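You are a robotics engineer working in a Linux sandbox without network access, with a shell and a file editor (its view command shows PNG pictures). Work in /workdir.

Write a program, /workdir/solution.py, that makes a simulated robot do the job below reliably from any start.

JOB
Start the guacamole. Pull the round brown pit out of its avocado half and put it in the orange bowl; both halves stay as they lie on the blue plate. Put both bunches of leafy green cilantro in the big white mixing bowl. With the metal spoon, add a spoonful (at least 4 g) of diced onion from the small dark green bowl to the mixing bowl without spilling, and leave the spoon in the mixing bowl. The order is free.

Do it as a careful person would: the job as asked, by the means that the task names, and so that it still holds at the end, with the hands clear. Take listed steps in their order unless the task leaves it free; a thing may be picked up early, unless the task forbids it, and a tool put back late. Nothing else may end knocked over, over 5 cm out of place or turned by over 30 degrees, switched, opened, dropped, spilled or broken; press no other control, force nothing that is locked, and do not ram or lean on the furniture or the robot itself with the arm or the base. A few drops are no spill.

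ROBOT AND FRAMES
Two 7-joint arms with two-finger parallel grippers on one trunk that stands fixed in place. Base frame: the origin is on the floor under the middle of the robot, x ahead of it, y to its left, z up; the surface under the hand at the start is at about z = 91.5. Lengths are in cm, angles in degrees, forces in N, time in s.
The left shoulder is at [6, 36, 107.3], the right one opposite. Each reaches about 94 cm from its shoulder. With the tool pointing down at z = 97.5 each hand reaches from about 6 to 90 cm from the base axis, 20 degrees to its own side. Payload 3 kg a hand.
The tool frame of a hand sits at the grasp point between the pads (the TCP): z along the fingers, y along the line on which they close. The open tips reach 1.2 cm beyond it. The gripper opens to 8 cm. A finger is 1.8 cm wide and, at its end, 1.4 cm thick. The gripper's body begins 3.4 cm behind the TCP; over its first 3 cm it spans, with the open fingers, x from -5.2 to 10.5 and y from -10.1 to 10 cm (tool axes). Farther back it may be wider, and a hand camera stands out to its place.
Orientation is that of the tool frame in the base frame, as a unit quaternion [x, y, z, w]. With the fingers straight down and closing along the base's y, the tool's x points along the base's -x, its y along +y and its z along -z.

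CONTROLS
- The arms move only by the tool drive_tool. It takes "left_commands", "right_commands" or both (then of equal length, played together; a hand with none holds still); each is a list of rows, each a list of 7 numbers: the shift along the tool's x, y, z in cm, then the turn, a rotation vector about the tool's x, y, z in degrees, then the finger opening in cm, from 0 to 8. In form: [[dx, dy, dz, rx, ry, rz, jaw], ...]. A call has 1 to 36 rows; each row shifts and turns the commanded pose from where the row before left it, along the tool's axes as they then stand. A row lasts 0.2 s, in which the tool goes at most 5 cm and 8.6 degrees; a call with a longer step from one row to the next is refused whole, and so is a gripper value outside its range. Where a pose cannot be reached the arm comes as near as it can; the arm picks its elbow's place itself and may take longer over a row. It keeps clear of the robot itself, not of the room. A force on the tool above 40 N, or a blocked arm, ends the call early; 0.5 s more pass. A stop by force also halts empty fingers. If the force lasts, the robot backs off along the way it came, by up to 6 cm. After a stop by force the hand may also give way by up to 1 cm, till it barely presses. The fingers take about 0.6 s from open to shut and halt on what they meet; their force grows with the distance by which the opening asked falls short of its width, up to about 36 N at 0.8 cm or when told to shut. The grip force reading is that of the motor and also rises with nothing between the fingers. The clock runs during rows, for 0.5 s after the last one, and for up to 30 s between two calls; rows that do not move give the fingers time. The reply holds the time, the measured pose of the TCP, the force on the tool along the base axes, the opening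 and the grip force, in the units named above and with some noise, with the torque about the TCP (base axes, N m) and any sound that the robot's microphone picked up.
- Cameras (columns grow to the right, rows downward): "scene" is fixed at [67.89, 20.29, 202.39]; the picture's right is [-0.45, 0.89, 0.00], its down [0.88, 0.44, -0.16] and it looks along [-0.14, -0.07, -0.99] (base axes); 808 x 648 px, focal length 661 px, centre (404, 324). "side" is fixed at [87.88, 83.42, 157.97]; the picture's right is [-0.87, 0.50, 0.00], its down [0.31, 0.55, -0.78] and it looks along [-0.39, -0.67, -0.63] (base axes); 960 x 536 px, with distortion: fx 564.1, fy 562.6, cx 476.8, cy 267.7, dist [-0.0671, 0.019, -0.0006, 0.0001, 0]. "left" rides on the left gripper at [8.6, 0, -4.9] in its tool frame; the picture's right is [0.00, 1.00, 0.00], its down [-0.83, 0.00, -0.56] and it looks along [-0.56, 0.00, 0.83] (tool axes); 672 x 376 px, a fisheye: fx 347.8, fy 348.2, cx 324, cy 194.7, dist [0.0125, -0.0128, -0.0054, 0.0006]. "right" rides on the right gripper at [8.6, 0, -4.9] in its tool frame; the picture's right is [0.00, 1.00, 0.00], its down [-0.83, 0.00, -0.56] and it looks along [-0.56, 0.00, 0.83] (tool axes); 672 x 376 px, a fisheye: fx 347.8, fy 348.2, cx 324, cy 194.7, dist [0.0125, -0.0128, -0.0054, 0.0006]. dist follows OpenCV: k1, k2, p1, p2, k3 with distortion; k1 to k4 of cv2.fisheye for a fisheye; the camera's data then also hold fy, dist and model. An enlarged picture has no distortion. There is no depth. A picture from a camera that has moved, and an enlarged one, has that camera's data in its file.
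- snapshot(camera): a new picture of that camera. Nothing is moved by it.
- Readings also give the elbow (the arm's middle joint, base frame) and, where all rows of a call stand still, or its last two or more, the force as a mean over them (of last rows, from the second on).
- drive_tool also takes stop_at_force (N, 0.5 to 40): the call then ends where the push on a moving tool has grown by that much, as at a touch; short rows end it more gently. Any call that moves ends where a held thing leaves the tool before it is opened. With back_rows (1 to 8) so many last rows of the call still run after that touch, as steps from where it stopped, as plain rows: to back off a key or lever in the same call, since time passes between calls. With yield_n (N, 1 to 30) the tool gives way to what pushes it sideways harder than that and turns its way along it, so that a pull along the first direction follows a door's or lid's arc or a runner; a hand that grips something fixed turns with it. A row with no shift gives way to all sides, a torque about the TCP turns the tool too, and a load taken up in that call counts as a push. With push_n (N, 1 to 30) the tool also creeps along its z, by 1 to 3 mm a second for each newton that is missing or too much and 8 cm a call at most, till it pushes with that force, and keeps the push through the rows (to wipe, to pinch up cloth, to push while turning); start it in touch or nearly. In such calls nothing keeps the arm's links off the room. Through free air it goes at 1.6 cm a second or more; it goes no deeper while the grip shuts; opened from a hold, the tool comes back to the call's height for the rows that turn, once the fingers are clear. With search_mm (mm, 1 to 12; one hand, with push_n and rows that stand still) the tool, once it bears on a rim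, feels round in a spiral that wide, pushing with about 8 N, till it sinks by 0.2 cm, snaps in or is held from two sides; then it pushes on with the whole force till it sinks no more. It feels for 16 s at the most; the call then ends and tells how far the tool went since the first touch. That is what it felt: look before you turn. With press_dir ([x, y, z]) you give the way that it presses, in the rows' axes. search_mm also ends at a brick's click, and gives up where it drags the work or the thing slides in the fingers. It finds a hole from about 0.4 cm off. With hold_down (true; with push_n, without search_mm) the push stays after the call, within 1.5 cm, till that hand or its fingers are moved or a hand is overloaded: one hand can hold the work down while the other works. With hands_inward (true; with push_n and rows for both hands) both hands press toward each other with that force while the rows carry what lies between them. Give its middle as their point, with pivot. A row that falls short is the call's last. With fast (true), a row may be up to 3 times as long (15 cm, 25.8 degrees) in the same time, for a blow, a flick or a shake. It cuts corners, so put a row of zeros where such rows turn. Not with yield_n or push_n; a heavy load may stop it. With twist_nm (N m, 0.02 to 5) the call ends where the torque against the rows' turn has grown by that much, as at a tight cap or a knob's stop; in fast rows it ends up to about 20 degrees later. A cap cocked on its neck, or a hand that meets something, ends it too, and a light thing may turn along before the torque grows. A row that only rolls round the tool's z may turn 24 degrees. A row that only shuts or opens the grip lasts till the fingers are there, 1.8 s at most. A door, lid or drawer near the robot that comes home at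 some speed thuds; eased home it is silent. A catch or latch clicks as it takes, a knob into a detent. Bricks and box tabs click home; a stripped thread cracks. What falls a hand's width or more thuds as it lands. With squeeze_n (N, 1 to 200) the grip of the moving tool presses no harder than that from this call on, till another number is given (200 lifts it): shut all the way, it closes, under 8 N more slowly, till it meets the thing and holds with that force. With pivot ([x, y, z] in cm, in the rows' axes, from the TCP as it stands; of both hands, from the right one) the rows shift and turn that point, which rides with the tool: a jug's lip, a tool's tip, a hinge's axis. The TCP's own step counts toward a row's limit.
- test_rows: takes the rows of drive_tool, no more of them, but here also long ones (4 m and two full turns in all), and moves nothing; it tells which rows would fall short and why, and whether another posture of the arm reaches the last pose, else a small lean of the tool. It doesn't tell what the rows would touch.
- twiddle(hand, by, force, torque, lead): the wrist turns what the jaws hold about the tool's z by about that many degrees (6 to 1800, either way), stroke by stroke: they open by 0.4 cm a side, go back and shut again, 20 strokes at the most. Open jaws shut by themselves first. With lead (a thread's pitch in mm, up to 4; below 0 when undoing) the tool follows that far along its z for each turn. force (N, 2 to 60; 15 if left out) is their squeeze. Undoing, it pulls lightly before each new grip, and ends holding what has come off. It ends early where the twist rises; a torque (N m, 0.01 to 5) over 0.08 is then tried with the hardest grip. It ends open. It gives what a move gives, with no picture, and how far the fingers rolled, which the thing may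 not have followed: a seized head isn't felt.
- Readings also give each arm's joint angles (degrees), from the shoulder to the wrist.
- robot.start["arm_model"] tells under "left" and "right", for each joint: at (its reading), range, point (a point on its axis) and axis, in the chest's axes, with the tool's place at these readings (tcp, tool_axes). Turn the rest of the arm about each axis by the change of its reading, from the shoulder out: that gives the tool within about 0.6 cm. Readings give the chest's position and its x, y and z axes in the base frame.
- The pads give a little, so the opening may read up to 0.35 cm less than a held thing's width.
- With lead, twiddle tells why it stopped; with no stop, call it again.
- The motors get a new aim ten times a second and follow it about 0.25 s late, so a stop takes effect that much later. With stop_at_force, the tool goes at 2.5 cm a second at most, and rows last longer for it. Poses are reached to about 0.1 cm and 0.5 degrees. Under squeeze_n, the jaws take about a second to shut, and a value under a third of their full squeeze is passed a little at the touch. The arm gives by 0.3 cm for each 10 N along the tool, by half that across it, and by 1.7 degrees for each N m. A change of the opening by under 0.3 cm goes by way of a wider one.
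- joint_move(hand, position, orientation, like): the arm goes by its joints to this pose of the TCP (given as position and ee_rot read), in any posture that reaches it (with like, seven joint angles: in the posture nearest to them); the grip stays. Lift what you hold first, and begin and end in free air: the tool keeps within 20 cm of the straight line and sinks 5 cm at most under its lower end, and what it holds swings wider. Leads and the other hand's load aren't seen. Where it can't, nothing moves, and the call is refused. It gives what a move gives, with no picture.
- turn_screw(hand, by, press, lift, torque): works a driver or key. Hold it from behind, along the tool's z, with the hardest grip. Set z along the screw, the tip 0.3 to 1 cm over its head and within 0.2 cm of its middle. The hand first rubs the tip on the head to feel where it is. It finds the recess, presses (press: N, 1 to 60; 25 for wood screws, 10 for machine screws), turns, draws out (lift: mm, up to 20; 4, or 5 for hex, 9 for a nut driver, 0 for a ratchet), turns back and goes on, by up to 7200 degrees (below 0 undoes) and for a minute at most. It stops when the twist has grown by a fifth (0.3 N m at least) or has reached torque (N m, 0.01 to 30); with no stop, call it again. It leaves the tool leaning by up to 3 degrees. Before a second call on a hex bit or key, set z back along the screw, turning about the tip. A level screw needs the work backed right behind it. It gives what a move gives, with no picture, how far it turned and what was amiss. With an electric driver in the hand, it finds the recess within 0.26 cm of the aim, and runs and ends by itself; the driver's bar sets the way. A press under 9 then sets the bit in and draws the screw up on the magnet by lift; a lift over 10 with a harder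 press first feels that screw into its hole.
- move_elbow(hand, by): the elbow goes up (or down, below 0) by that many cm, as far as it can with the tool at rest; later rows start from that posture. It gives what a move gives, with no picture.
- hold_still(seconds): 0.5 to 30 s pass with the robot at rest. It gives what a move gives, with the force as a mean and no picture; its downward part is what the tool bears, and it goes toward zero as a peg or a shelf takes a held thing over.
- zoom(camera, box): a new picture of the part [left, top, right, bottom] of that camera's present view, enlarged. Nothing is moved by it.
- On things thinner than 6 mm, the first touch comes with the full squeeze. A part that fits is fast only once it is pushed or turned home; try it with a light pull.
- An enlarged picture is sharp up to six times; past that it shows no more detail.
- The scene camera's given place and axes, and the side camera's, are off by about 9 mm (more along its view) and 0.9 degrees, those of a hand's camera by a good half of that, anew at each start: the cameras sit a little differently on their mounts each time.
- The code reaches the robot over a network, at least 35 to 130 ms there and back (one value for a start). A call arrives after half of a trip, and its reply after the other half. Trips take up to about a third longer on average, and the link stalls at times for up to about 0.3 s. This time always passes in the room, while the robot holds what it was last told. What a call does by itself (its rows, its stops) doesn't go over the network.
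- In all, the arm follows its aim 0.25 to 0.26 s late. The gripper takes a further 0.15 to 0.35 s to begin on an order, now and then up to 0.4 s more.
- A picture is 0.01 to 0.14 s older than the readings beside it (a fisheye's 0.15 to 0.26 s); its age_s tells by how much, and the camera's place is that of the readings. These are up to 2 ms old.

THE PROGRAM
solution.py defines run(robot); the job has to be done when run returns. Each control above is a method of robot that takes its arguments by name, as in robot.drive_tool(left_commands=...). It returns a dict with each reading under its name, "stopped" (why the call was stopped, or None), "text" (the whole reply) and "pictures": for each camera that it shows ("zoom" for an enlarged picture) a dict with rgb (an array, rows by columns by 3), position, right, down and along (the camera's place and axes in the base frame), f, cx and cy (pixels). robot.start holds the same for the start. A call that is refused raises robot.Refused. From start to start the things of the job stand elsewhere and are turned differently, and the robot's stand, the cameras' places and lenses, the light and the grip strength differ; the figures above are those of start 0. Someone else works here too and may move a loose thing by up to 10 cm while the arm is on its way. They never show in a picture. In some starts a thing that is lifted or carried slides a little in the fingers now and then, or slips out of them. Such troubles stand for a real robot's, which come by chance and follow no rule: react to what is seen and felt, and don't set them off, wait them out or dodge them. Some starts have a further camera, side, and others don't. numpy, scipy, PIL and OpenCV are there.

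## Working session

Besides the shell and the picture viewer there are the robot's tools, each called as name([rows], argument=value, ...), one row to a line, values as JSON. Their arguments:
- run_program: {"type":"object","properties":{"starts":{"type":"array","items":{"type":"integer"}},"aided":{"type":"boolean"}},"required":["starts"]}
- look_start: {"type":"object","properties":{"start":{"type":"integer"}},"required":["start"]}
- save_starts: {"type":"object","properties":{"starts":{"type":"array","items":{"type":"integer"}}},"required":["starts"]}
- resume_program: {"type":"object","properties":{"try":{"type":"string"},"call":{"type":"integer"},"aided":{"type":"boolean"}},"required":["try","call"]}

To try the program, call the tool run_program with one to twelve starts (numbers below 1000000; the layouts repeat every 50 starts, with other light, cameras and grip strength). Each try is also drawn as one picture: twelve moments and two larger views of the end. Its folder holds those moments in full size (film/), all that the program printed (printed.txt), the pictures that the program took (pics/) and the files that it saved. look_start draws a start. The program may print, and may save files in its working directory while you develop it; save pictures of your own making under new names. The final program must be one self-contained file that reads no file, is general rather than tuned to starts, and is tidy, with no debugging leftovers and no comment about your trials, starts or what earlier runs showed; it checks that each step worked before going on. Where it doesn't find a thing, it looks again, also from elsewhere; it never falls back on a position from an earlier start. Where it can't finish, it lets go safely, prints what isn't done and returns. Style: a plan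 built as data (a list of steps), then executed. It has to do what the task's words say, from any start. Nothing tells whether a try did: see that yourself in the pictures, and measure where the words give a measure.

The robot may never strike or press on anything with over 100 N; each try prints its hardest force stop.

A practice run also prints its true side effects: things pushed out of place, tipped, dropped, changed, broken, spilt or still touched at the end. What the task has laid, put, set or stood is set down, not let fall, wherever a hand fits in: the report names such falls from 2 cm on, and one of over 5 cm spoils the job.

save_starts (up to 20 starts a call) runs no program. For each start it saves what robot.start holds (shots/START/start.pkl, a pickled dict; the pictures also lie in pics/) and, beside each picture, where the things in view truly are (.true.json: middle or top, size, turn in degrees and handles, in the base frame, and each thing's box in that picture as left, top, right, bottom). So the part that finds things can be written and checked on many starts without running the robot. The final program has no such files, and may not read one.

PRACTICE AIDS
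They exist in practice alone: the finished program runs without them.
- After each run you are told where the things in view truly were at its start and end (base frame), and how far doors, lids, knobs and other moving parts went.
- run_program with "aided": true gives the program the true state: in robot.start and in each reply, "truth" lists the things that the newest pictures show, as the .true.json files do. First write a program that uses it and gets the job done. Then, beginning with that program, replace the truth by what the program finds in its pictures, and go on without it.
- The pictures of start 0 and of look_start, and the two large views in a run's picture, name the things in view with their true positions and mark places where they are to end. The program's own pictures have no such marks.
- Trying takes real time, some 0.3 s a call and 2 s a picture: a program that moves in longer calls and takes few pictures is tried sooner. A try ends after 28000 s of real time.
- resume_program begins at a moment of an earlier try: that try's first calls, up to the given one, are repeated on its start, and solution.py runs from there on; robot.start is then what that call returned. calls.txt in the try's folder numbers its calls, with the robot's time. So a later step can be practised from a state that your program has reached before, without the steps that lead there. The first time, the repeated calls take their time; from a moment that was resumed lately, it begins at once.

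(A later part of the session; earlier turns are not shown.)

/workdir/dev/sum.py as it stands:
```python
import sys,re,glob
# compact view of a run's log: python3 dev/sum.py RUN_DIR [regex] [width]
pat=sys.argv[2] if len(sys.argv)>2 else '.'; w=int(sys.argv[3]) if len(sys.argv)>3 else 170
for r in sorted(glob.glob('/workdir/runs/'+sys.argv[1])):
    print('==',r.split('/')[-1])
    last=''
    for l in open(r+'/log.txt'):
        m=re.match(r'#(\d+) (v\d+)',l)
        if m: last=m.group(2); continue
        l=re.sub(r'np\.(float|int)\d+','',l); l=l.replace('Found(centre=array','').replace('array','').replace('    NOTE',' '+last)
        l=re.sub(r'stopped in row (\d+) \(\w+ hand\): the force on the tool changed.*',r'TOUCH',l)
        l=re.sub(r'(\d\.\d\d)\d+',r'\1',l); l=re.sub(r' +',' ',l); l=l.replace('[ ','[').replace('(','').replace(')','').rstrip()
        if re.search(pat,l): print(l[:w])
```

run_program(starts=[22,23,24,25,26,27,28,29,30,31,32,33])

```text
start 22: the program ran to its end; ended at 469 s after 211 calls; force stops 0; side effects: none; picture: runs/032_start22/film.png
truly, at the start (base frame, cm): avocado pit middle [77.0, 35.2, 95.3], turned 180.0 degrees; serving bowl middle [50.9, 41.3, 94.3], turned 82.0 degrees; cilantro bunch middle [69.8, -26.5, 96.7], turned 180.0 degrees; mixing bowl middle [77.0, 14.5, 96.3], turned 180.0 degrees; cilantro bunch middle [69.1, -32.1, 97.3], turned 180.0 degrees; spoon middle [46.0, 17.7, 92.4], turned 62.0 degrees; onion prep bowl middle [59.5, 12.0, 94.0], turned 180.0 degrees; unpitted avocado flesh middle [75.8, 35.0, 93.6], turned -172.0 degrees; dishwasher power button middle [51.2, -13.0, 82.5], slid to -0.0 (shut 0.0, open 0.2); avocado skin middle [75.8, 35.0, 93.5], turned -172.0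 degrees; cutting board middle [72.3, -24.0, 92.5], turned -179.0 degrees; dishwasher start button middle [51.2, -19.0, 82.5], slid to -0.0 (shut 0.0, open 0.2); pitted avocado flesh middle [75.9, 43.0, 93.6], turned 12.0 degrees; avocado skin middle [75.9, 43.0, 93.5], turned 12.0 degrees; blue plate middle [76.0, 39.0, 92.5], turned 180.0 degrees; lime half middle [65.4, -37.8, 94.8], turned -140.0 degrees
truly, at the end (base frame, cm): avocado pit middle [50.8, 41.4, 94.1], turned 180.0 degrees; serving bowl middle [50.9, 41.3, 94.3], turned 82.0 degrees; cilantro bunch middle [71.2, -24.0, 96.7], turned 173.0 degrees; mixing bowl middle [77.0, 14.5, 96.3], turned 180.0 degrees; cilantro bunch middle [69.3, -32.8, 97.3], turned -180.0 degrees; spoon middle [74.6, 12.5, 97.3], turned 36.0 degrees; onion prep bowl middle [59.5, 12.0, 94.0], turned 180.0 degrees; lime half middle [65.4, -37.8, 94.8], turned -140.0 degrees
truly, parts that move: dishwasher power button slides from 0 (shut) to 2 (open) mm: -0 at the start, -0 to -0 on the way, -0 at the end; dishwasher start button slides from 0 (shut) to 2 (open) mm: -0 at the start, -0 to -0 on the way, -0 at the end; kettle switch turns from 0 (shut) to 14 (open) degrees: 0 at the start, 0 to 0 on the way, 0 at the end; kettle lid turns from 0 (shut) to 82 (open) degrees: -0 at the start, -0 to -0 on the way, -0 at the end
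Trouble with the first bunch of cilantro in the mixing bowl: the right hand stopped in row 4 (right hand): the held thing left the tool; the commanded pose is now the measured one.
Trouble with the first bunch of cilantro in the mixing bowl: the right hand stopped in row 4 (right hand): the held thing left the tool; the commanded pose is now the measured one.
Trouble with the first bunch of cilantro in the mixing bowl: the right hand can't reach [ 74.  15. 110.].
Trouble with the first bunch of cilantro in the mixing bowl: the right hand can't reach [ 74.  15. 110.].
Trouble with the first bunch of cilantro in the mixing bowl: the right hand can't reach [ 74.  15. 110.].
Trouble with the first bunch of cilantro in the mixing bowl: the right hand can't reach [ 74.  15. 110.].
Trouble with the second bunch of cilantro in the mixing bowl: the right hand can't reach [ 77.  11. 110.].
Trouble with the second bunch of cilantro in the mixing bowl: the right hand can't reach [ 77.  11. 110.].
Trouble with the second bunch of cilantro in the mixing bowl: the right hand can't reach [ 77.  11. 110.].
Trouble with the second bunch of cilantro in the mixing bowl: the right hand can't reach [ 77.  11. 110.].
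Trouble with the second bunch of cilantro in the mixing bowl: the right hand can't reach [ 77.  11. 110.].
Trouble with the second bunch of cilantro in the mixing bowl: the right hand can't reach [ 77.  11. 110.].
Not done: the first bunch of cilantro in the mixing bowl; the second bunch of cilantro in the mixing bowl.

start 23: the program ran to its end; ended at 868 s after 585 calls; force stops 0; side effects: none; picture: runs/032_start23/film.png
truly, at the start (base frame, cm): avocado pit middle [77.0, 35.2, 95.3], turned 180.0 degrees; serving bowl middle [50.6, 46.9, 94.3], turned -112.0 degrees; cilantro bunch middle [69.8, -26.5, 96.7], turned 180.0 degrees; mixing bowl middle [77.0, 14.5, 96.3], turned 180.0 degrees; cilantro bunch middle [69.1, -32.1, 97.3], turned 180.0 degrees; spoon middle [44.4, 16.8, 92.4], turned 106.0 degrees; onion prep bowl middle [59.5, 12.0, 94.0], turned 180.0 degrees; red onion middle [82.5, -19.7, 96.8], turned -160.0 degrees; cutting board middle [72.3, -24.0, 92.5], turned -179.0 degrees; unpitted avocado flesh middle [75.8, 35.0, 93.6], turned -172.0 degrees; avocado skin middle [75.8, 35.0, 93.5], turned -172.0 degrees; lime half middle [65.4, -37.8, 94.8], turned -140.0 degrees; pepper shaker middle [83.6, -30.3, 98.0], turned -95.0 degrees; pitted avocado flesh middle [75.9, 43.0, 93.6], turned 12.0 degrees; avocado skin middle [75.9, 43.0, 93.5], turned 12.0 degrees; blue plate middle [76.0, 39.0, 92.5], turned 180.0 degrees
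truly, at the end (base frame, cm): avocado pit middle [50.8, 47.3, 94.1], turned 180.0 degrees; serving bowl middle [50.6, 46.9, 94.3], turned -112.0 degrees; cilantro bunch middle [69.7, -24.8, 96.7], turned 177.0 degrees; mixing bowl middle [77.0, 14.5, 96.3], turned 180.0 degrees; cilantro bunch middle [69.0, -32.7, 97.3], turned -177.0 degrees; spoon middle [74.4, 12.3, 97.4], turned 36.0 degrees; onion prep bowl middle [59.5, 12.0, 94.0], turned 180.0 degrees; lime half middle [65.4, -37.8, 94.8], turned -140.0 degrees
truly, parts that move: kettle switch turns from 0 (shut) to 14 (open) degrees: 0 at the start, 0 to 0 on the way, 0 at the end; dishwasher power button slides from 0 (shut) to 2 (open) mm: -0 at the start, -0 to -0 on the way, -0 at the end; dishwasher start button slides from 0 (shut) to 2 (open) mm: -0 at the start, -0 to -0 on the way, -0 at the end; cutlery drawer slides from 0 (shut) to 360 (open) mm: 0 at the start, 0 to 0 on the way, 0 at the end; kettle lid turns from 0 (shut) to 82 (open) degrees: -0 at the start, -0 to -0 on the way, -0 at the end
Trouble with the first bunch of cilantro in the mixing bowl: the mixing bowl can't be pinned down.
Trouble with the first bunch of cilantro in the mixing bowl: the mixing bowl can't be pinned down.
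Trouble with the first bunch of cilantro in the mixing bowl: the mixing bowl can't be pinned down.
Trouble with the first bunch of cilantro in the mixing bowl: the mixing bowl can't be pinned down.
Trouble with the first bunch of cilantro in the mixing bowl: the mixing bowl can't be pinned down.
Trouble with the first bunch of cilantro in the mixing bowl: the mixing bowl can't be pinned down.
Trouble with the second bunch of cilantro in the mixing bowl: the mixing bowl can't be pinned down.
Trouble with the second bunch of cilantro in the mixing bowl: the mixing bowl can't be pinned down.
Trouble with the second bunch of cilantro in the mixing bowl: the mixing bowl can't be pinned down.
Trouble with the second bunch of cilantro in the mixing bowl: the mixing bowl can't be pinned down.
Trouble with the second bunch of cilantro in the mixing bowl: the mixing bowl can't be pinned down.
Trouble with the second bunch of cilantro in the mixing bowl: the mixing bowl can't be pinned down.
Not done: the first bunch of cilantro in the mixing bowl; the second bunch of cilantro in the mixing bowl.

start 24: the program ran to its end; ended at 292 s after 132 calls; force stops 0; side effects: lime half was pushed out of place; picture: runs/032_start24/film.png
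truly, at the start (base frame, cm): avocado pit middle [77.0, 35.2, 95.3], turned 180.0 degrees; serving bowl middle [51.1, 45.0, 94.3], turned -76.0 degrees; cilantro bunch middle [69.8, -26.5, 96.7], turned -180.0 degrees; mixing bowl middle [77.0, 14.5, 96.3], turned -180.0 degrees; cilantro bunch middle [69.1, -32.1, 97.3], turned 180.0 degrees; spoon middle [43.2, 10.3, 92.4], turned 74.0 degrees; onion prep bowl middle [59.5, 12.0, 94.0], turned -180.0 degrees; cutting board middle [72.4, -24.0, 92.5], turned -179.0 degrees; lime half middle [65.4, -37.8, 94.8], turned -140.0 degrees; red onion middle [82.5, -19.7, 96.8], turned -160.0 degrees; lime half middle [71.8, -38.4, 94.8], turned -180.0 degrees; pepper shaker middle [83.6, -30.3, 98.0], turned -95.0 degrees; salt shaker middle [80.6, -36.2, 98.0], turned -95.0 degrees
truly, at the end (base frame, cm): avocado pit middle [51.4, 44.9, 94.1], turned 180.0 degrees; serving bowl middle [51.1, 45.0, 94.3], turned -76.0 degrees; cilantro bunch middle [71.8, 17.5, 97.5], turned -152.0 degrees; mixing bowl middle [77.0, 14.5, 96.3], turned 180.0 degrees; cilantro bunch middle [77.6, 10.5, 100.2], turned -157.0 degrees; spoon middle [74.3, 12.1, 97.5], turned 37.0 degrees; onion prep bowl middle [59.5, 12.0, 94.0], turned -180.0 degrees; lime half middle [65.3, -37.8, 94.8], turned -141.0 degrees
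truly, parts that move: dishwasher power button slides from 0 (shut) to 2 (open) mm: -0 at the start, -0 to -0 on the way, -0 at the end; kettle switch turns from 0 (shut) to 14 (open) degrees: 0 at the start, 0 to 0 on the way, 0 at the end; kettle lid turns from 0 (shut) to 82 (open) degrees: -0 at the start, -0 to -0 on the way, -0 at the end; dishwasher start button slides from 0 (shut) to 2 (open) mm: -0 at the start, -0 to -0 on the way, -0 at the end
Every step is done and checked.

start 25: the program ran to its end; ended at 397 s after 178 calls; force stops 0; side effects: lime half was pushed out of place; cilantro was dropped, not set down; cilantro bunch was let fall 19 cm into its place; picture: runs/032_start25/film.png
truly, at the start (base frame, cm): avocado pit middle [72.0, 40.2, 95.3], turned 180.0 degrees; serving bowl middle [48.0, 48.9, 94.3], turned -74.0 degrees; cilantro bunch middle [64.8, -21.5, 96.7], turned -180.0 degrees; mixing bowl middle [72.0, 19.5, 96.3], turned -180.0 degrees; cilantro bunch middle [64.1, -27.1, 97.3], turned 180.0 degrees; spoon middle [40.7, 21.8, 92.4], turned -122.0 degrees; onion prep bowl middle [54.5, 17.0, 94.0], turned -180.0 degrees; red onion middle [77.5, -14.7, 96.8], turned -160.0 degrees; cutting board middle [67.4, -19.0, 92.5], turned -179.0 degrees; unpitted avocado flesh middle [70.8, 40.0, 93.6], turned -172.0 degrees; avocado skin middle [70.8, 40.0, 93.5], turned -172.0 degrees; pitted avocado flesh middle [70.9, 48.0, 93.6], turned 12.0 degrees; lime half middle [60.4, -32.8, 94.8], turned -140.0 degrees; pepper shaker middle [78.6, -25.3, 98.0], turned -95.0 degrees; avocado skin middle [70.9, 48.0, 93.5], turned 12.0 degrees; blue plate middle [71.0, 44.0, 92.5], turned 180.0 degrees
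truly, at the end (base frame, cm): avocado pit middle [47.9, 48.6, 94.1], turned -180.0 degrees; serving bowl middle [48.0, 48.9, 94.3], turned -74.0 degrees; cilantro bunch middle [67.1, 22.1, 97.4], turned -150.0 degrees; mixing bowl middle [72.0, 19.5, 96.3], turned -180.0 degrees; cilantro bunch middle [58.8, -4.4, 97.1], turned -148.0 degrees; spoon middle [69.6, 16.5, 97.5], turned 37.0 degrees; onion prep bowl middle [54.3, 16.9, 94.0], turned -180.0 degrees; lime half middle [60.2, -32.8, 94.8], turned -140.0 degrees
truly, parts that move: kettle switch turns from 0 (shut) to 14 (open) degrees: 0 at the start, 0 to 0 on the way, 0 at the end; kettle lid turns from 0 (shut) to 82 (open) degrees: -0 at the start, -0 to -0 on the way, -0 at the end; dishwasher power button slides from 0 (shut) to 2 (open) mm: -0 at the start, -0 to -0 on the way, -0 at the end; dishwasher start button slides from 0 (shut) to 2 (open) mm: -0 at the start, -0 to -0 on the way, -0 at the end
Trouble with the first bunch of cilantro in the mixing bowl: the right hand stopped in row 6 (right hand): the held thing left the tool; the commanded pose is now the measured one.
Every step is done and checked.

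start 26: the program ran to its end; ended at 624 s after 253 calls; force stops 0; side effects: lime half was pushed out of place; picture: runs/032_start26/film.png
truly, at the start (base frame, cm): avocado pit middle [77.0, 35.2, 95.3], turned 180.0 degrees; serving bowl middle [51.1, 41.6, 94.3], turned 149.0 degrees; cilantro bunch middle [69.8, -26.5, 96.7], turned 180.0 degrees; mixing bowl middle [77.0, 14.5, 96.3], turned 180.0 degrees; cilantro bunch middle [69.1, -32.1, 97.3], turned 180.0 degrees; spoon middle [46.6, 15.7, 92.4], turned 117.0 degrees; onion prep bowl middle [59.5, 12.0, 94.0], turned 180.0 degrees; cutting board middle [72.3, -24.0, 92.5], turned -179.0 degrees; red onion middle [82.5, -19.7, 96.8], turned -160.0 degrees; unpitted avocado flesh middle [75.8, 35.0, 93.6], turned -172.0 degrees; avocado skin middle [75.8, 35.0, 93.5], turned -172.0 degrees; lime half middle [65.4, -37.8, 94.8], turned -140.0 degrees; pepper shaker middle [83.6, -30.3, 98.0], turned -95.0 degrees; pitted avocado flesh middle [75.9, 43.0, 93.6], turned 12.0 degrees; avocado skin middle [75.9, 43.0, 93.5], turned 12.0 degrees; blue plate middle [76.0, 39.0, 92.5], turned 180.0 degrees
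truly, at the end (base frame, cm): avocado pit middle [51.3, 41.6, 94.1], turned -180.0 degrees; serving bowl middle [51.1, 41.6, 94.3], turned 149.0 degrees; cilantro bunch middle [72.0, 17.0, 97.4], turned -149.0 degrees; mixing bowl middle [77.0, 14.5, 96.3], turned 180.0 degrees; cilantro bunch middle [78.2, 11.6, 100.5], turned -148.0 degrees; spoon middle [74.7, 12.3, 97.4], turned 32.0 degrees; onion prep bowl middle [59.9, 12.0, 94.0], turned -177.0 degrees; lime half middle [65.4, -37.8, 94.8], turned -140.0 degrees
truly, parts that move: kettle switch turns from 0 (shut) to 14 (open) degrees: 0 at the start, 0 to 0 on the way, 0 at the end; kettle lid turns from 0 (shut) to 82 (open) degrees: -0 at the start, -0 to -0 on the way, -0 at the end; dishwasher power button slides from 0 (shut) to 2 (open) mm: -0 at the start, -0 to -0 on the way, -0 at the end; dishwasher start button slides from 0 (shut) to 2 (open) mm: -0 at the start, -0 to -0 on the way, -0 at the end
Trouble with a spoonful of onion and the spoon in the mixing bowl: the fingers shut to 0.2 cm on the spoon.
Trouble with a spoonful of onion and the spoon in the mixing bowl: the spoon doesn't sit right in the fingers.
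Trouble with a spoonful of onion and the spoon in the mixing bowl: the spoon doesn't sit right in the fingers.
Trouble with a spoonful of onion and the spoon in the mixing bowl: the spoon doesn't sit right in the fingers.
Every step is done and checked.

start 27: the program ran to its end; ended at 298 s after 133 calls; force stops 0; side effects: lime half was pushed out of place; cilantro was dropped, not set down; cilantro bunch was let fall 15 cm into its place; picture: runs/032_start27/film.png
truly, at the start (base frame, cm): avocado pit middle [72.0, 35.2, 95.3], turned 180.0 degrees; serving bowl middle [45.7, 40.4, 94.3], turned -160.0 degrees; cilantro bunch middle [64.8, -26.5, 96.7], turned -180.0 degrees; mixing bowl middle [72.0, 14.5, 96.3], turned -180.0 degrees; cilantro bunch middle [64.1, -32.1, 97.3], turned 180.0 degrees; spoon middle [43.4, 13.7, 92.4], turned 82.0 degrees; onion prep bowl middle [54.5, 12.0, 94.0], turned -180.0 degrees; unpitted avocado flesh middle [70.8, 35.0, 93.6], turned -172.0 degrees; cutting board middle [67.4, -24.0, 92.5], turned -179.0 degrees; avocado skin middle [70.8, 35.0, 93.5], turned -172.0 degrees; pitted avocado flesh middle [70.9, 43.0, 93.6], turned 12.0 degrees; avocado skin middle [70.9, 43.0, 93.5], turned 12.0 degrees; red onion middle [77.5, -19.7, 96.8], turned -160.0 degrees; blue plate middle [71.0, 39.0, 92.5], turned 180.0 degrees; lime half middle [60.4, -37.8, 94.8], turned -140.0 degrees; dishwasher start button middle [46.2, -19.0, 82.5], slid to -0.0 (shut 0.0, open 0.2)
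truly, at the end (base frame, cm): avocado pit middle [45.7, 40.4, 94.1], turned 180.0 degrees; serving bowl middle [45.7, 40.4, 94.3], turned -160.0 degrees; cilantro bunch middle [67.5, 15.7, 97.2], turned -139.0 degrees; mixing bowl middle [72.0, 14.5, 96.3], turned 180.0 degrees; cilantro bunch middle [77.7, 17.6, 98.1], turned 83.0 degrees; spoon middle [71.5, 12.7, 96.5], turned 36.0 degrees; onion prep bowl middle [54.5, 12.0, 94.0], turned -180.0 degrees; lime half middle [60.4, -37.8, 94.8], turned -140.0 degrees
truly, parts that move: dishwasher start button slides from 0 (shut) to 2 (open) mm: -0 at the start, -0 to -0 on the way, -0 at the end; dishwasher power button slides from 0 (shut) to 2 (open) mm: -0 at the start, -0 to -0 on the way, -0 at the end; kettle switch turns from 0 (shut) to 14 (open) degrees: 0 at the start, 0 to 0 on the way, 0 at the end; kettle lid turns from 0 (shut) to 82 (open) degrees: -0 at the start, -0 to -0 on the way, -0 at the end
Every step is done and checked.

start 28: the program ran to its end; ended at 363 s after 158 calls; force stops 0; side effects: cilantro bunch was let fall 2 cm into its place; picture: runs/032_start28/film.png
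truly, at the start (base frame, cm): avocado pit middle [77.0, 35.2, 95.3], turned 180.0 degrees; serving bowl middle [49.9, 47.0, 94.3], turned -101.0 degrees; cilantro bunch middle [69.8, -26.5, 96.7], turned 180.0 degrees; mixing bowl middle [77.0, 14.5, 96.3], turned 180.0 degrees; cilantro bunch middle [69.1, -32.1, 97.3], turned 180.0 degrees; spoon middle [45.5, 17.0, 92.4], turned 106.0 degrees; onion prep bowl middle [57.6, 11.0, 94.0], turned -14.0 degrees; cutting board middle [72.3, -24.0, 92.5], turned -179.0 degrees; lime half middle [65.4, -37.8, 94.8], turned -140.0 degrees; red onion middle [82.5, -19.7, 96.8], turned -160.0 degrees; lime half middle [71.8, -38.4, 94.8], turned 180.0 degrees; pepper shaker middle [83.6, -30.3, 98.0], turned -95.0 degrees; salt shaker middle [80.6, -36.2, 98.0], turned -95.0 degrees
truly, at the end (base frame, cm): avocado pit middle [49.9, 46.6, 94.1], turned -180.0 degrees; serving bowl middle [49.9, 47.0, 94.3], turned -101.0 degrees; cilantro bunch middle [71.6, 17.2, 97.5], turned -148.0 degrees; mixing bowl middle [77.0, 14.4, 96.3], turned 179.0 degrees; cilantro bunch middle [77.0, 12.1, 99.8], turned -161.0 degrees; spoon middle [74.8, 12.5, 97.3], turned 35.0 degrees; onion prep bowl middle [57.6, 11.0, 94.0], turned -14.0 degrees; lime half middle [65.4, -37.8, 94.8], turned -140.0 degrees
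truly, parts that move: dishwasher power button slides from 0 (shut) to 2 (open) mm: -0 at the start, -0 to -0 on the way, -0 at the end; dishwasher start button slides from 0 (shut) to 2 (open) mm: -0 at the start, -0 to -0 on the way, -0 at the end; kettle switch turns from 0 (shut) to 14 (open) degrees: 0 at the start, 0 to 0 on the way, 0 at the end; kettle lid turns from 0 (shut) to 82 (open) degrees: -0 at the start, -0 to -0 on the way, -0 at the end
Every step is done and checked.

start 29: the program ran to its end; ended at 368 s after 160 calls; force stops 0; side effects: none; picture: runs/032_start29/film.png
truly, at the start (base frame, cm): avocado pit middle [77.0, 30.2, 95.3], turned 180.0 degrees; serving bowl middle [49.6, 28.5, 94.3], turned -141.0 degrees; cilantro bunch middle [69.8, -31.5, 96.7], turned -180.0 degrees; mixing bowl middle [77.0, 9.5, 96.3], turned -180.0 degrees; cilantro bunch middle [69.1, -37.1, 97.3], turned 180.0 degrees; spoon middle [44.9, 4.3, 92.4], turned -71.0 degrees; onion prep bowl middle [59.0, 9.8, 94.0], turned 1.0 degrees; unpitted avocado flesh middle [75.8, 30.0, 93.6], turned -172.0 degrees; avocado skin middle [75.8, 30.0, 93.5], turned -172.0 degrees; pitted avocado flesh middle [75.9, 38.0, 93.6], turned 12.0 degrees; avocado skin middle [75.9, 38.0, 93.5], turned 12.0 degrees; blue plate middle [76.0, 34.0, 92.5], turned 180.0 degrees
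truly, at the end (base frame, cm): avocado pit middle [49.8, 28.4, 94.1], turned 179.0 degrees; serving bowl middle [49.6, 28.5, 94.3], turned -141.0 degrees; cilantro bunch middle [72.0, 12.1, 97.3], turned -149.0 degrees; mixing bowl middle [77.0, 9.5, 96.3], turned -180.0 degrees; cilantro bunch middle [78.5, 6.6, 100.3], turned -142.0 degrees; spoon middle [74.4, 7.0, 97.5], turned 32.0 degrees; onion prep bowl middle [59.0, 9.8, 94.0], turned 1.0 degrees; avocado middle [55.0, 70.0, 94.7], turned 180.0 degrees; lime half middle [65.4, -42.8, 94.8], turned -140.0 degrees
truly, parts that move: dishwasher power button slides from 0 (shut) to 2 (open) mm: -0 at the start, -0 to -0 on the way, -0 at the end; kettle switch turns from 0 (shut) to 14 (open) degrees: 0 at the start, 0 to 0 on the way, 0 at the end; dishwasher start button slides from 0 (shut) to 2 (open) mm: -0 at the start, -0 to -0 on the way, -0 at the end; kettle lid turns from 0 (shut) to 82 (open) degrees: -0 at the start, -0 to -0 on the way, -0 at the end
Every step is done and checked.

start 30: the program ran to its end; ended at 327 s after 146 calls; force stops 0; side effects: lime half was pushed out of place; picture: runs/032_start30/film.png
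truly, at the start (base frame, cm): avocado pit middle [77.0, 35.2, 95.3], turned 180.0 degrees; serving bowl middle [52.6, 37.1, 94.3], turned 148.0 degrees; cilantro bunch middle [69.8, -26.5, 96.7], turned -180.0 degrees; mixing bowl middle [77.0, 14.5, 96.3], turned -180.0 degrees; cilantro bunch middle [69.1, -32.1, 97.3], turned 180.0 degrees; spoon middle [48.8, 15.4, 92.4], turned 85.0 degrees; onion prep bowl middle [59.5, 12.0, 94.0], turned -180.0 degrees; cutting board middle [72.4, -24.0, 92.5], turned -179.0 degrees; unpitted avocado flesh middle [75.8, 35.0, 93.6], turned -172.0 degrees; pitted avocado flesh middle [75.9, 43.0, 93.6], turned 12.0 degrees; lime half middle [65.4, -37.8, 94.8], turned -140.0 degrees; avocado skin middle [75.8, 35.0, 93.5], turned -172.0 degrees; avocado skin middle [75.9, 43.0, 93.5], turned 12.0 degrees; blue plate middle [76.0, 39.0, 92.5], turned 180.0 degrees; red onion middle [82.5, -19.7, 96.8], turned -160.0 degrees; lime half middle [71.8, -38.4, 94.8], turned -180.0 degrees
truly, at the end (base frame, cm): avocado pit middle [52.6, 37.3, 94.1], turned 180.0 degrees; serving bowl middle [52.6, 37.1, 94.3], turned 148.0 degrees; cilantro bunch middle [73.7, 17.1, 98.8], turned -158.0 degrees; mixing bowl middle [77.0, 14.5, 96.3], turned 180.0 degrees; cilantro bunch middle [77.7, 11.1, 100.0], turned -158.0 degrees; spoon middle [74.7, 12.4, 97.4], turned 34.0 degrees; onion prep bowl middle [59.5, 12.0, 94.0], turned -180.0 degrees; lime half middle [65.4, -37.9, 94.8], turned -140.0 degrees
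truly, parts that move: dishwasher power button slides from 0 (shut) to 2 (open) mm: -0 at the start, -0 to -0 on the way, -0 at the end; dishwasher start button slides from 0 (shut) to 2 (open) mm: -0 at the start, -0 to -0 on the way, -0 at the end; kettle switch turns from 0 (shut) to 14 (open) degrees: 0 at the start, 0 to 0 on the way, 0 at the end; kettle lid turns from 0 (shut) to 82 (open) degrees: -0 at the start, -0 to -0 on the way, -0 at the end
Every step is done and checked.

start 31: the program ran to its end; ended at 356 s after 160 calls; force stops 0; side effects: cilantro bunch was let fall 2 cm into its place; picture: runs/032_start31/film.png
truly, at the start (base frame, cm): avocado pit middle [77.0, 35.2, 95.3], turned 180.0 degrees; serving bowl middle [53.7, 45.1, 94.3], turned 154.0 degrees; cilantro bunch middle [69.8, -26.5, 96.7], turned 180.0 degrees; mixing bowl middle [77.0, 14.5, 96.3], turned 180.0 degrees; cilantro bunch middle [69.1, -32.1, 97.3], turned 180.0 degrees; spoon middle [46.9, 14.6, 92.4], turned 87.0 degrees; onion prep bowl middle [57.8, 12.9, 94.0], turned 108.0 degrees; lime half middle [65.4, -37.8, 94.8], turned -140.0 degrees; cutting board middle [72.3, -24.0, 92.5], turned -179.0 degrees
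truly, at the end (base frame, cm): avocado pit middle [53.8, 45.0, 94.1], turned -180.0 degrees; serving bowl middle [53.7, 45.1, 94.3], turned 154.0 degrees; cilantro bunch middle [74.3, 16.7, 99.4], turned -158.0 degrees; mixing bowl middle [77.0, 14.4, 96.3], turned 180.0 degrees; cilantro bunch middle [78.4, 12.3, 101.3], turned -148.0 degrees; spoon middle [75.9, 13.0, 96.8], turned 33.0 degrees; onion prep bowl middle [57.8, 12.9, 94.0], turned 108.0 degrees; lime half middle [65.4, -37.8, 94.8], turned -140.0 degrees
truly, parts that move: dishwasher power button slides from 0 (shut) to 2 (open) mm: -0 at the start, -0 to -0 on the way, -0 at the end; dishwasher start button slides from 0 (shut) to 2 (open) mm: -0 at the start, -0 to -0 on the way, -0 at the end; kettle switch turns from 0 (shut) to 14 (open) degrees: 0 at the start, 0 to 0 on the way, 0 at the end; kettle lid turns from 0 (shut) to 82 (open) degrees: -0 at the start, -0 to -0 on the way, -0 at the end
Every step is done and checked.

start 32: the program ran to its end; ended at 389 s after 171 calls; force stops 0; side effects: lime half was pushed out of place; cilantro bunch was let fall 3 cm into its place; picture: runs/032_start32/film.png
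truly, at the start (base frame, cm): avocado pit middle [72.0, 35.2, 95.3], turned 180.0 degrees; serving bowl middle [48.8, 39.6, 94.3], turned 2.0 degrees; cilantro bunch middle [64.8, -26.5, 96.7], turned 180.0 degrees; mixing bowl middle [72.0, 14.5, 96.3], turned 180.0 degrees; cilantro bunch middle [64.1, -32.1, 97.3], turned 180.0 degrees; spoon middle [40.0, 16.6, 92.4], turned 70.0 degrees; onion prep bowl middle [54.5, 12.0, 94.0], turned 180.0 degrees; unpitted avocado flesh middle [70.8, 35.0, 93.6], turned -172.0 degrees; avocado skin middle [70.8, 35.0, 93.5], turned -172.0 degrees; pitted avocado flesh middle [70.9, 43.0, 93.6], turned 12.0 degrees; avocado skin middle [70.9, 43.0, 93.5], turned 12.0 degrees; blue plate middle [71.0, 39.0, 92.5], turned 180.0 degrees; cutting board middle [67.3, -24.0, 92.5], turned -179.0 degrees; red onion middle [77.5, -19.7, 96.8], turned -160.0 degrees; lime half middle [60.4, -37.8, 94.8], turned -140.0 degrees; potato masher middle [93.0, 42.0, 94.5], turned -90.0 degrees
truly, at the end (base frame, cm): avocado pit middle [48.7, 39.5, 94.1], turned 179.0 degrees; serving bowl middle [48.8, 39.6, 94.3], turned 2.0 degrees; cilantro bunch middle [69.3, 16.2, 99.9], turned -151.0 degrees; mixing bowl middle [72.0, 14.4, 96.3], turned 179.0 degrees; cilantro bunch middle [73.1, 11.7, 100.0], turned -149.0 degrees; spoon middle [71.0, 13.4, 96.3], turned 44.0 degrees; onion prep bowl middle [54.5, 12.0, 94.0], turned 180.0 degrees; lime half middle [60.4, -38.3, 94.8], turned -141.0 degrees; avocado middle [50.0, 75.0, 94.7], turned 180.0 degrees
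truly, parts that move: dishwasher power button slides from 0 (shut) to 2 (open) mm: -0 at the start, -0 to -0 on the way, -0 at the end; dishwasher start button slides from 0 (shut) to 2 (open) mm: -0 at the start, -0 to -0 on the way, -0 at the end; kettle switch turns from 0 (shut) to 14 (open) degrees: 0 at the start, 0 to 0 on the way, 0 at the end; kettle lid turns from 0 (shut) to 82 (open) degrees: -0 at the start, -0 to -0 on the way, -0 at the end
Trouble with a spoonful of onion and the spoon in the mixing bowl: the fingers shut to 0.0 cm on the spoon.
Every step is done and checked.

start 33: the program ran to its end; ended at 629 s after 262 calls; force stops 0; side effects: cilantro on the floor; lime half was pushed out of place; cilantro bunch was let fall 4 cm into its place; picture: runs/032_start33/film.png
truly, at the start (base frame, cm): avocado pit middle [77.0, 35.2, 95.3], turned 180.0 degrees; serving bowl middle [51.2, 38.5, 94.3], turned 97.0 degrees; cilantro bunch middle [69.8, -26.5, 96.7], turned 180.0 degrees; mixing bowl middle [77.0, 14.5, 96.3], turned 180.0 degrees; cilantro bunch middle [69.1, -32.1, 97.3], turned 180.0 degrees; spoon middle [47.1, 13.7, 92.4], turned -88.0 degrees; onion prep bowl middle [58.7, 14.4, 94.0], turned -98.0 degrees; cutting board middle [72.3, -24.0, 92.5], turned -179.0 degrees; red onion middle [82.5, -19.7, 96.8], turned -160.0 degrees; lime half middle [65.4, -37.8, 94.8], turned -140.0 degrees; lime half middle [71.8, -38.4, 94.8], turned 180.0 degrees; pepper shaker middle [83.6, -30.3, 98.0], turned -95.0 degrees; salt shaker middle [80.6, -36.2, 98.0], turned -95.0 degrees
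truly, at the end (base frame, cm): avocado pit middle [51.3, 38.4, 94.1], turned -180.0 degrees; serving bowl middle [51.2, 38.5, 94.3], turned 97.0 degrees; cilantro bunch middle [71.8, 16.7, 97.4], turned -145.0 degrees; mixing bowl middle [77.0, 14.5, 96.3], turned 180.0 degrees; cilantro bunch middle [5.4, -73.0, 5.6], turned -102.0 degrees; spoon middle [74.5, 12.0, 97.5], turned 35.0 degrees; onion prep bowl middle [58.7, 14.4, 94.0], turned -98.0 degrees; lime half middle [65.1, -37.8, 94.8], turned -140.0 degrees
truly, parts that move: dishwasher power button slides from 0 (shut) to 2 (open) mm: -0 at the start, -0 to -0 on the way, -0 at the end; dishwasher start button slides from 0 (shut) to 2 (open) mm: -0 at the start, -0 to -0 on the way, -0 at the end; kettle switch turns from 0 (shut) to 14 (open) degrees: 0 at the start, 0 to 0 on the way, 0 at the end; kettle lid turns from 0 (shut) to 82 (open) degrees: -0 at the start, -0 to -0 on the way, -0 at the end
Trouble with a spoonful of onion and the spoon in the mixing bowl: the spoon isn't firm in the fingers.
Trouble with a spoonful of onion and the spoon in the mixing bowl: the spoon isn't firm in the fingers.
Trouble with the first bunch of cilantro in the mixing bowl: the right hand stopped in row 6 (right hand): the held thing left the tool; the commanded pose is now the measured one.
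Trouble with the first bunch of cilantro in the mixing bowl: the right hand stopped in row 4 (right hand): the held thing left the tool; the commanded pose is now the measured one.
Every step is done and checked.
```

```bash
cd /workdir; python3 dev/sum.py '032_start2[24]' 'bunch|straddle|cilantro|leaf|choose' 210 | cut -c1-210 | head -120
```

```text
== 032_start22
 v01 cilantro [65.97, -22.33, 97.5 ], yaw=3 [[2.03, 1.02, 1.04], dtype=float32]
#80 177.7 travel<park<use<take_bunch [35.01 48.1 126.25] w 2.24 F [0.0, -0.1, 0.6] [-21 -42 -1 129 -1 94 -22]
#81 182.3 travel<aim<use<take_bunch [57.67 2.18 111.43] w 8.0 F [-0.9, -0.3, 0.2] [35 15 2 92 0 73 -5]
#82 183.3 settle<use<take_bunch [57.52 1.98 111.52] w 8.0 F [-0.4, 0.6, 0.4] [35 15 2 92 0 73 -5]
#84 185.5 travel<aim<use<take_bunch [49.53 10.85 111.61] w 8.0 F [-0.6, 0.6, 0.5] [42 15 6 92 -2 73 6]
#85 186.5 settle<use<take_bunch [49.57 10.89 111.49] w 8.0 F [-0.6, -0.1, -0.4] [42 15 6 92 -2 73 6]
#87 190.5 travel<aim<use<take_bunch [59.93 11.39 108.07] w 8.0 F [0.5, -0.3, -0.5] [40 36 8 66 -22 84 -71]
#88 191.5 settle<use<take_bunch [59.89 11.37 108.2 ] w 8.0 F [-0.7, -0.1, -0.6] [40 35 9 66 -22 84 -71]
#90 192.6 move<rise<travel<aim<use<take_bunch [59.86 11.3 109.59] w 8.0 F [0.2, 0.0, 0.4] [40 35 9 65 -21 85 -72]
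#91 196.4 travel<aim<use<take_bunch [55.56 10.18 110.69] w 8.0 F [-0.5, 0.1, -0.6] [27 9 17 113 -30 29 -135]
#92 197.4 settle<use<take_bunch [55.5 10.25 110.67] w 8.0 F [-0.1, -0.6, 0.2] [27 9 17 113 -30 30 -136]
#94 201.5 travel<approach<take_bunch [65.86 -22.47 111.46] w 8.0 F [0.8, 0.1, -0.6] [11 -3 2 129 -16 20 -158]
 v28 cilantro [68.28, -24.72, 97.5 ], yaw=6 [[1.82, 0.95, 0.95], dtype=float32]
#96 204.6 travel<approach<take_bunch [68.24 -25.05 111.5 ] w 8.0 F [-0.4, -0.1, -0.1] [10 0 0 126 -6 20 -171]
 v29 cilantro [68.2 , -24.81, 97.5 ], yaw=6 [[1.76, 0.91, 0.93], dtype=float32]
#98 207.8 move<take_bunch [68.3 -24.98 103.64] w 8.0 F [0.1, -0.5, -0.2] [10 6 -1 130 -11 9 -167]
#99 208.8 settle<take_bunch [68.16 -24.69 104.02] w 8.0 F [0.4, 0.9, 0.2] [10 6 -1 130 -11 10 -166]
#101 209.8 move<straddle<take_bunch [68.17 -24.69 104. ] w 8.0 F [0.6, 0.0, 0.2] [10 6 -1 130 -11 10 -166]
#102 214.4 move<lower<straddle<take_bunch [68.08 -24.78 97.82] w 8.0 F [-0.1, 0.6, 1.7] [13 13 -5 131 -18 1 -160]
#103 215.7 move<lower<straddle<take_bunch [68.08 -24.78 97.72] w 8.0 F [-0.2, 1.0, -0.5] [14 13 -6 131 -18 1 -160] TOUCH
#104 216.5 move<straddle<take_bunch [68.08 -24.69 98.19] w 8.0 F [-0.1, 0.0, -0.3] [12 12 -3 131 -16 1 -161]
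#105 219.9 grip<take_bunch [68.04 -24.68 98.27] w 4.61 F [-0.2, -0.3, 2.0] [12 12 -4 131 -17 2 -161]
#106 220.8 grip<take_bunch [68.05 -24.69 98.26] w 4.58 F [-0.6, 0.0, 1.0] [12 12 -4 131 -17 2 -161]
#107 222.0 move<take_bunch [67.93 -24.72 99.17] w 3.68 F [0.1, 0.8, -1.0] [11 11 -2 131 -16 3 -162] stopped in row 4 right hand: the held thing left the tool; the commanded pose is now the measured one
#111 230.2 travel<approach<bunches_are_in_bowl [70.78 10.68 114.38] w 1.7 F [-0.5, 0.1, -0.3] [26 26 11 90 -21 21 -159]
 v31 leaf area 0.0 []
#113 238.0 travel<park<wide_views<survey<take_bunch [35.11 -48.06 126.3 ] w 1.7 F [0.5, 0.1, 0.2] [5 -45 -16 128 -12 96 -8]
 v32 cilantro [67.34, -21.49, 97.5 ], yaw=0 [[1.88, 1.06, 1.02], dtype=float32]
#115 255.9 travel<approach<take_bunch [67.44 -21.64 111.42] w 7.98 F [-0.3, -0.1, -0.3] [38 0 -25 125 -21 22 -150]
 v33 cilantro [70.4 , -23.86, 97.5 ], yaw=6 [[1.63, 0.98, 0.86], dtype=float32]
#117 259.1 travel<approach<take_bunch [70.48 -24.09 111.38] w 7.98 F [0.0, -0.4, -0.2] [35 4 -25 121 -3 21 -172]
 v34 cilantro [70.72, -23.79, 97.5 ], yaw=9 [[1.57, 0.94, 0.87], dtype=float32]
#119 262.3 move<take_bunch [70.82 -23.95 103.99] w 7.98 F [-0.4, -0.2, 0.7] [34 11 -23 124 11 11 -187]
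#120 263.4 settle<take_bunch [70.78 -23.72 103.88] w 7.98 F [0.6, 0.1, 0.7] [35 11 -23 124 11 11 -186]
#122 264.3 move<straddle<take_bunch [70.78 -23.72 103.89] w 7.98 F [-0.4, 0.0, 0.6] [34 11 -23 124 11 11 -186]
#123 268.5 move<lower<straddle<take_bunch [70.65 -23.79 98.36] w 7.98 F [0.5, 0.1, 0.0] [28 17 -16 126 17 4 -191] TOUCH
#124 270.1 move<lower<straddle<take_bunch [70.67 -23.66 98.22] w 7.98 F [-0.2, 0.7, 2.2] [29 17 -16 126 16 4 -190] TOUCH
#125 271.2 move<lower<straddle<take_bunch [70.68 -23.78 98.3 ] w 7.98 F [0.9, 0.0, 1.4] [26 17 -14 126 17 3 -192] TOUCH
#126 272.0 move<straddle<take_bunch [70.58 -23.67 98.58] w 7.98 F [-0.2, -0.3, -0.1] [27 16 -14 126 17 4 -191]
#127 275.1 grip<take_bunch [70.64 -23.68 98.64] w 4.86 F [0.7, 0.4, 0.8] [27 16 -14 126 17 4 -191]
#128 276.4 grip<take_bunch [70.64 -23.7 98.64] w 4.79 F [-0.4, -0.5, 0.5] [27 16 -14 126 17 4 -191]
#129 277.8 move<take_bunch [70.54 -23.61 100.29] w 3.51 F [-1.1, -0.3, -1.5] [29 14 -16 126 14 6 -188] stopped in row 4 right hand: the held thing left the tool; the commanded pose is now the measured one
#133 286.2 travel<approach<bunches_are_in_bowl [70.98 10.44 114.55] w 1.48 F [-1.1, 0.5, 0.1] [46 26 -12 90 1 20 -174]
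 v36 leaf area 0.0 []
#135 293.9 travel<park<wide_views<survey<take_bunch [34.8 -47.93 126.28] w 1.48 F [0.1, -0.1, -0.4] [32 -54 -30 127 -24 102 8]
 v37 cilantro [67.8 , -20.57, 97.5 ], yaw=354 [[1.68, 1.07, 0.96], dtype=float32]
#137 312.1 travel<approach<take_bunch [67.8 -20.66 111.58] w 8.01 F [0.5, 0.4, 0.2] [112 -12 -95 120 -47 33 -126]
 v38 cilantro [70.48, -23.18, 97.5 ], yaw=357 [[1.5 , 0.95, 0.9 ], dtype=float32]
#139 315.4 travel<approach<take_bunch [70.56 -23.06 111.56] w 8.01 F [-0.3, -0.1, -0.9] [119 -18 -102 116 -50 34 -130]
 v39 cilantro [70.87, -23.22, 97.5 ], yaw=0 [[1.39, 0.94, 0.79], dtype=float32]
#141 318.7 move<take_bunch [70.71 -23.2 103.82] w 8.01 F [0.3, -0.2, 0.3] [129 -24 -116 118 -64 27 -123]
#142 319.7 settle<take_bunch [70.89 -23.22 103.92] w 8.01 F [-0.1, 0.3, 0.0] [129 -24 -116 118 -64 27 -123]
#144 320.7 move<straddle<take_bunch [70.89 -23.22 103.92] w 8.01 F [-0.1, -0.6, 0.0] [129 -24 -116 118 -64 27 -123]
#145 325.1 move<lower<straddle<take_bunch [70.95 -23.21 97.87] w 8.01 F [0.7, -0.6, -0.7] [137 -29 -125 118 -76 24 -113] TOUCH
#146 326.5 move<lower<straddle<take_bunch [70.86 -23.31 97.77] w 8.01 F [0.7, -0.6, 0.2] [136 -29 -125 118 -77 25 -113] TOUCH
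#147 327.3 move<straddle<take_bunch [70.95 -23.36 97.98] w 8.01 F [-1.0, 0.0, -0.9] [136 -30 -124 118 -76 25 -114]
#148 330.6 grip<take_bunch [70.93 -23.31 98. ] w 5.04 F [0.8, -0.4, -0.2] [136 -30 -124 118 -76 24 -114]
#149 331.4 grip<take_bunch [70.93 -23.31 98. ] w 4.94 F [0.2, -1.0, -0.2] [136 -30 -124 118 -76 24 -114]
#150 334.2 move<take_bunch [70.92 -23.33 109.51] w 4.94 F [0.4, 0.7, 0.0] [120 -22 -105 116 -54 32 -131]
#151 337.9 travel<approach<put_bunch [73.36 5.55 109.59] w 4.94 F [0.2, -0.5, -0.3] [164 -68 -92 77 -84 70 -143] ['right hand out of reach, approached as far as the arm can', 'row 14 row 14: joint 1 at its end 
#153 340.9 raise_elbow<travel<approach<put_bunch [73.34 5.56 109.61] w 4.94 F [-0.2, 0.4, 0.0] [164 -68 -92 77 -84 70 -143] ['right hand out of reach, approached as far as the arm can', 'row 1']
#154 341.8 travel<approach<put_bunch [73.45 5.47 109.72] w 4.94 F [0.4, 0.6, -0.6] [164 -68 -92 77 -84 70 -143] ['right hand out of reach, approached as far as the arm can', 'row 1 row 1: joint 1 at its end 1 i
#156 344.8 raise_elbow<travel<approach<put_bunch [73.37 5.55 109.71] w 4.94 F [0.0, 0.2, 0.2] [164 -68 -92 77 -84 70 -143] ['right hand out of reach, approached as far as the arm can', 'row 1']
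#157 345.6 travel<approach<put_bunch [73.44 5.49 109.7 ] w 4.94 F [1.0, -0.5, -0.1] [164 -68 -92 77 -84 70 -144] ['right hand out of reach, approached as far as the arm can', 'row 1 row 1: joint 1 at its end 1 
#159 348.8 raise_elbow<travel<approach<put_bunch [73.43 5.49 109.7 ] w 4.94 F [0.1, 0.3, 0.3] [164 -68 -92 77 -84 70 -144] ['right hand out of reach, approached as far as the arm can', 'row 1']
#160 349.6 travel<approach<put_bunch [73.43 5.49 109.7 ] w 4.94 F [-0.3, -1.0, -0.2] [164 -68 -92 77 -84 70 -144] ['right hand out of reach, approached as far as the arm can', 'row 1 row 1: joint 1 at its end 1
#169 370.2 raise_elbow<travel<park<wide_views<survey<take_bunch [70.69 -23.29 109.55] w 7.45 F [0.4, -0.2, -0.3] [134 -11 -122 119 -37 24 -141]
#170 376.8 travel<park<wide_views<survey<take_bunch [34.64 -48.03 126.27] w 7.45 F [0.4, 1.1, 0.4] [112 51 -154 128 20 99 -48]
 v41 cilantro [67.64, -21.07, 97.5 ], yaw=357 [[1.81, 1.05, 1.04], dtype=float32]
#172 396.4 travel<approach<take_bunch [67.29 -21.15 111.56] w 7.94 F [0.4, -0.1, 0.0] [136 0 -122 124 -24 24 -144]
 v42 cilantro [69.89, -23.44, 97.5 ], yaw=357 [[1.59, 0.97, 0.9 ], dtype=float32]
#174 400.1 travel<approach<take_bunch [69.49 -23.59 111.58] w 7.94 F [0.6, -0.6, 0.4] [134 -4 -123 121 -29 25 -144]
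 v43 cilantro [70.31, -23.48, 97.5 ], yaw=3 [[1.51, 0.93, 0.88], dtype=float32]
#176 403.6 move<take_bunch [70.2 -23.68 104.13] w 7.94 F [0.9, -0.3, 0.3] [139 -16 -129 122 -49 18 -135]
#177 404.7 settle<take_bunch [70.26 -23.4 103.84] w 7.94 F [-1.1, -0.8, 1.0] [140 -16 -130 122 -50 18 -134]
#179 405.6 move<straddle<take_bunch [70.26 -23.39 103.84] w 7.94 F [0.6, -0.1, 0.9] [140 -16 -130 122 -49 18 -134]
#180 410.1 move<lower<straddle<take_bunch [70.17 -23.36 97.72] w 7.94 F [-0.6, 0.4, -0.1] [139 -26 -130 120 -72 19 -118] TOUCH
#181 411.4 move<lower<straddle<take_bunch [70.12 -23.39 97.66] w 7.94 F [0.4, -0.2, 0.1] [139 -26 -130 120 -72 19 -118] TOUCH
#182 412.2 move<straddle<take_bunch [70.23 -23.48 97.97] w 7.94 F [-0.4, -1.0, 0.2] [139 -26 -129 120 -71 19 -118]
#183 415.0 grip<take_bunch [70.23 -23.48 97.97] w 5.08 F [0.0, 0.0, -0.4] [139 -26 -129 120 -71 19 -118]
#184 415.8 grip<take_bunch [70.23 -23.48 97.97] w 5.07 F [0.2, 0.7, 0.0] [139 -26 -129 120 -71 19 -118]
#185 418.6 move<take_bunch [70.29 -23.35 109.49] w 5.07 F [-0.5, 0.4, -0.2] [121 -17 -107 119 -46 26 -139]
#186 422.6 travel<approach<put_bunch [75.78 3.46 109.68] w 4.97 F [-0.3, -0.5, -0.3] [164 -71 -89 73 -86 72 -150] ['right hand out of reach, approached as far as the arm can', 'row 13 row 13: joint 1 at its end
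#188 425.7 raise_elbow<travel<approach<put_bunch [75.74 3.49 109.67] w 4.97 F [0.5, 0.1, -0.2] [164 -69 -91 73 -84 71 -150] ['right hand out of reach, approached as far as the arm can', 'row 1']
#189 426.5 travel<approach<put_bunch [75.76 3.48 109.66] w 4.97 F [-0.5, -0.5, -1.2] [164 -69 -91 73 -84 71 -150] ['right hand out of reach, approached as far as the arm can', 'row 1 row 1: joint 1 at its end 1
#191 429.6 raise_elbow<travel<approach<put_bunch [75.74 3.49 109.69] w 4.97 F [0.1, -0.8, -0.7] [164 -68 -92 73 -82 70 -150] ['right hand out of reach, approached as far as the arm can', 'row 1']
#192 430.5 travel<approach<put_bunch [75.75 3.48 109.67] w 4.97 F [-0.1, 0.2, -0.9] [164 -68 -92 73 -82 70 -150] ['right hand out of reach, approached as far as the arm can', 'row 1 row 1: joint 1 at its end 1 
#194 433.5 raise_elbow<travel<approach<put_bunch [75.75 3.48 109.67] w 4.97 F [-0.5, -0.8, -0.4] [164 -68 -92 73 -82 70 -150] ['right hand out of reach, approached as far as the arm can', 'row 1']
#195 434.3 travel<approach<put_bunch [75.77 3.42 109.63] w 4.97 F [-0.8, 0.2, 0.1] [164 -70 -91 73 -84 71 -150] ['right hand out of reach, approached as far as the arm can', 'row 1 row 1: joint 1 at its end 1 i
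#197 437.4 raise_elbow<travel<approach<put_bunch [75.75 3.49 109.69] w 4.97 F [0.3, -0.2, -0.3] [164 -68 -92 73 -83 70 -150] ['right hand out of reach, approached as far as the arm can', 'row 1']
#198 438.2 travel<approach<put_bunch [75.75 3.48 109.67] w 4.97 F [0.8, 0.5, -0.2] [164 -68 -92 73 -83 70 -150] ['right hand out of reach, approached as far as the arm can', 'row 1 row 1: joint 1 at its end 1 i
#200 441.3 raise_elbow<travel<approach<put_bunch [75.74 3.48 109.65] w 4.97 F [-0.3, -0.7, -0.2] [164 -67 -93 73 -81 69 -150] ['right hand out of reach, approached as far as the arm can', 'row 1']
#201 442.1 travel<approach<put_bunch [75.77 3.44 109.68] w 4.97 F [-0.3, -1.0, -1.0] [164 -69 -92 73 -83 70 -150] ['right hand out of reach, approached as far as the arm can', 'row 1 row 1: joint 1 at its end 1
== 032_start24
 v01 cilantro [67.45, -24.87, 97.5 ], yaw=6 [[2.01, 1.06, 1.02], dtype=float32]
#76 167.8 travel<park<use<take_bunch [34.98 47.82 126.28] w 2.14 F [-0.3, 0.6, 0.9] [-17 -42 -3 129 -2 94 -20]
#77 172.3 travel<aim<use<take_bunch [57.58 2.07 111.55] w 8.0 F [0.6, 0.1, 0.4] [26 15 11 92 -3 73 -4]
#78 173.3 settle<use<take_bunch [57.68 1.95 111.54] w 8.0 F [0.1, -0.2, -0.2] [26 15 11 92 -3 73 -4]
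#80 175.3 travel<aim<use<take_bunch [49.69 10.94 111.38] w 8.0 F [0.1, 0.1, -0.2] [34 16 16 92 -5 73 8]
#81 176.2 settle<use<take_bunch [49.67 10.83 111.49] w 8.0 F [-0.2, 1.1, -0.3] [33 15 16 92 -4 73 8]
#83 180.1 travel<aim<use<take_bunch [59.93 11.39 108.28] w 8.0 F [-0.2, 0.3, -0.3] [33 37 19 65 -28 86 -68]
#84 181.0 settle<use<take_bunch [60.05 11.36 108.15] w 8.0 F [0.4, -0.4, -0.3] [33 37 19 66 -28 85 -69]
#86 181.8 move<rise<travel<aim<use<take_bunch [60.08 11.36 109.34] w 8.0 F [-0.5, 0.3, -0.7] [34 37 19 64 -28 87 -69]
#87 185.6 travel<aim<use<take_bunch [55.64 9.97 110.67] w 8.0 F [0.1, 0.0, 0.3] [16 9 29 113 -33 30 -134]
#88 186.6 settle<use<take_bunch [55.67 10.34 110.57] w 8.0 F [-0.9, -1.1, -0.4] [16 10 29 112 -34 31 -134]
#90 190.7 travel<approach<take_bunch [67.54 -24.66 111.56] w 8.0 F [0.3, -0.4, 0.5] [-1 -1 12 127 -7 20 -170]
 v26 cilantro [68.12, -24.4 , 97.5 ], yaw=6 [[1.82, 0.97, 0.95], dtype=float32]
#92 193.7 move<take_bunch [68.09 -24.21 103.98] w 8.0 F [-0.1, -0.1, -0.9] [-1 6 10 129 -18 10 -161]
#93 194.7 settle<take_bunch [68.16 -24.35 103.87] w 8.0 F [0.2, -0.7, 0.3] [-1 6 11 130 -16 10 -162]
#95 195.5 move<straddle<take_bunch [68.16 -24.36 103.88] w 8.0 F [-0.5, -0.6, 1.1] [-1 6 11 130 -16 10 -162]
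#96 200.1 move<lower<straddle<take_bunch [68.23 -24.39 97.46] w 8.0 F [0.0, 0.3, 2.3] [5 14 2 130 -29 2 -150]
#97 201.3 move<lower<straddle<take_bunch [68.23 -24.42 97.37] w 8.0 F [0.8, 0.0, 0.0] [6 14 0 130 -30 2 -150] TOUCH
#98 202.1 move<straddle<take_bunch [68.17 -24.45 97.73] w 8.0 F [0.7, -1.2, -0.2] [4 13 3 130 -28 2 -152]
#99 205.1 grip<take_bunch [68.17 -24.43 97.76] w 4.89 F [-0.2, 0.5, -0.2] [4 13 3 130 -28 2 -152]
#100 205.8 grip<take_bunch [68.17 -24.43 97.76] w 4.84 F [0.0, -0.1, -0.1] [4 13 3 130 -28 2 -152]
#101 208.6 move<take_bunch [68.25 -24.58 109.57] w 4.84 F [0.5, -0.9, -0.4] [-5 1 16 127 -8 17 -169]
#102 213.5 travel<approach<put_bunch [73.44 15.16 109.87] w 4.84 F [0.5, -0.3, -0.1] [24 49 25 53 -22 56 -171]
#104 214.9 travel<put_bunch [73.32 15.17 109.96] w 4.84 F [-0.3, -0.3, -0.6] [24 48 25 53 -22 56 -171]
#105 219.5 move<lower<put_bunch [73.28 15.23 101.7 ] w 4.73 F [0.0, 0.0, -0.4] [23 50 24 63 -24 46 -169] TOUCH
```

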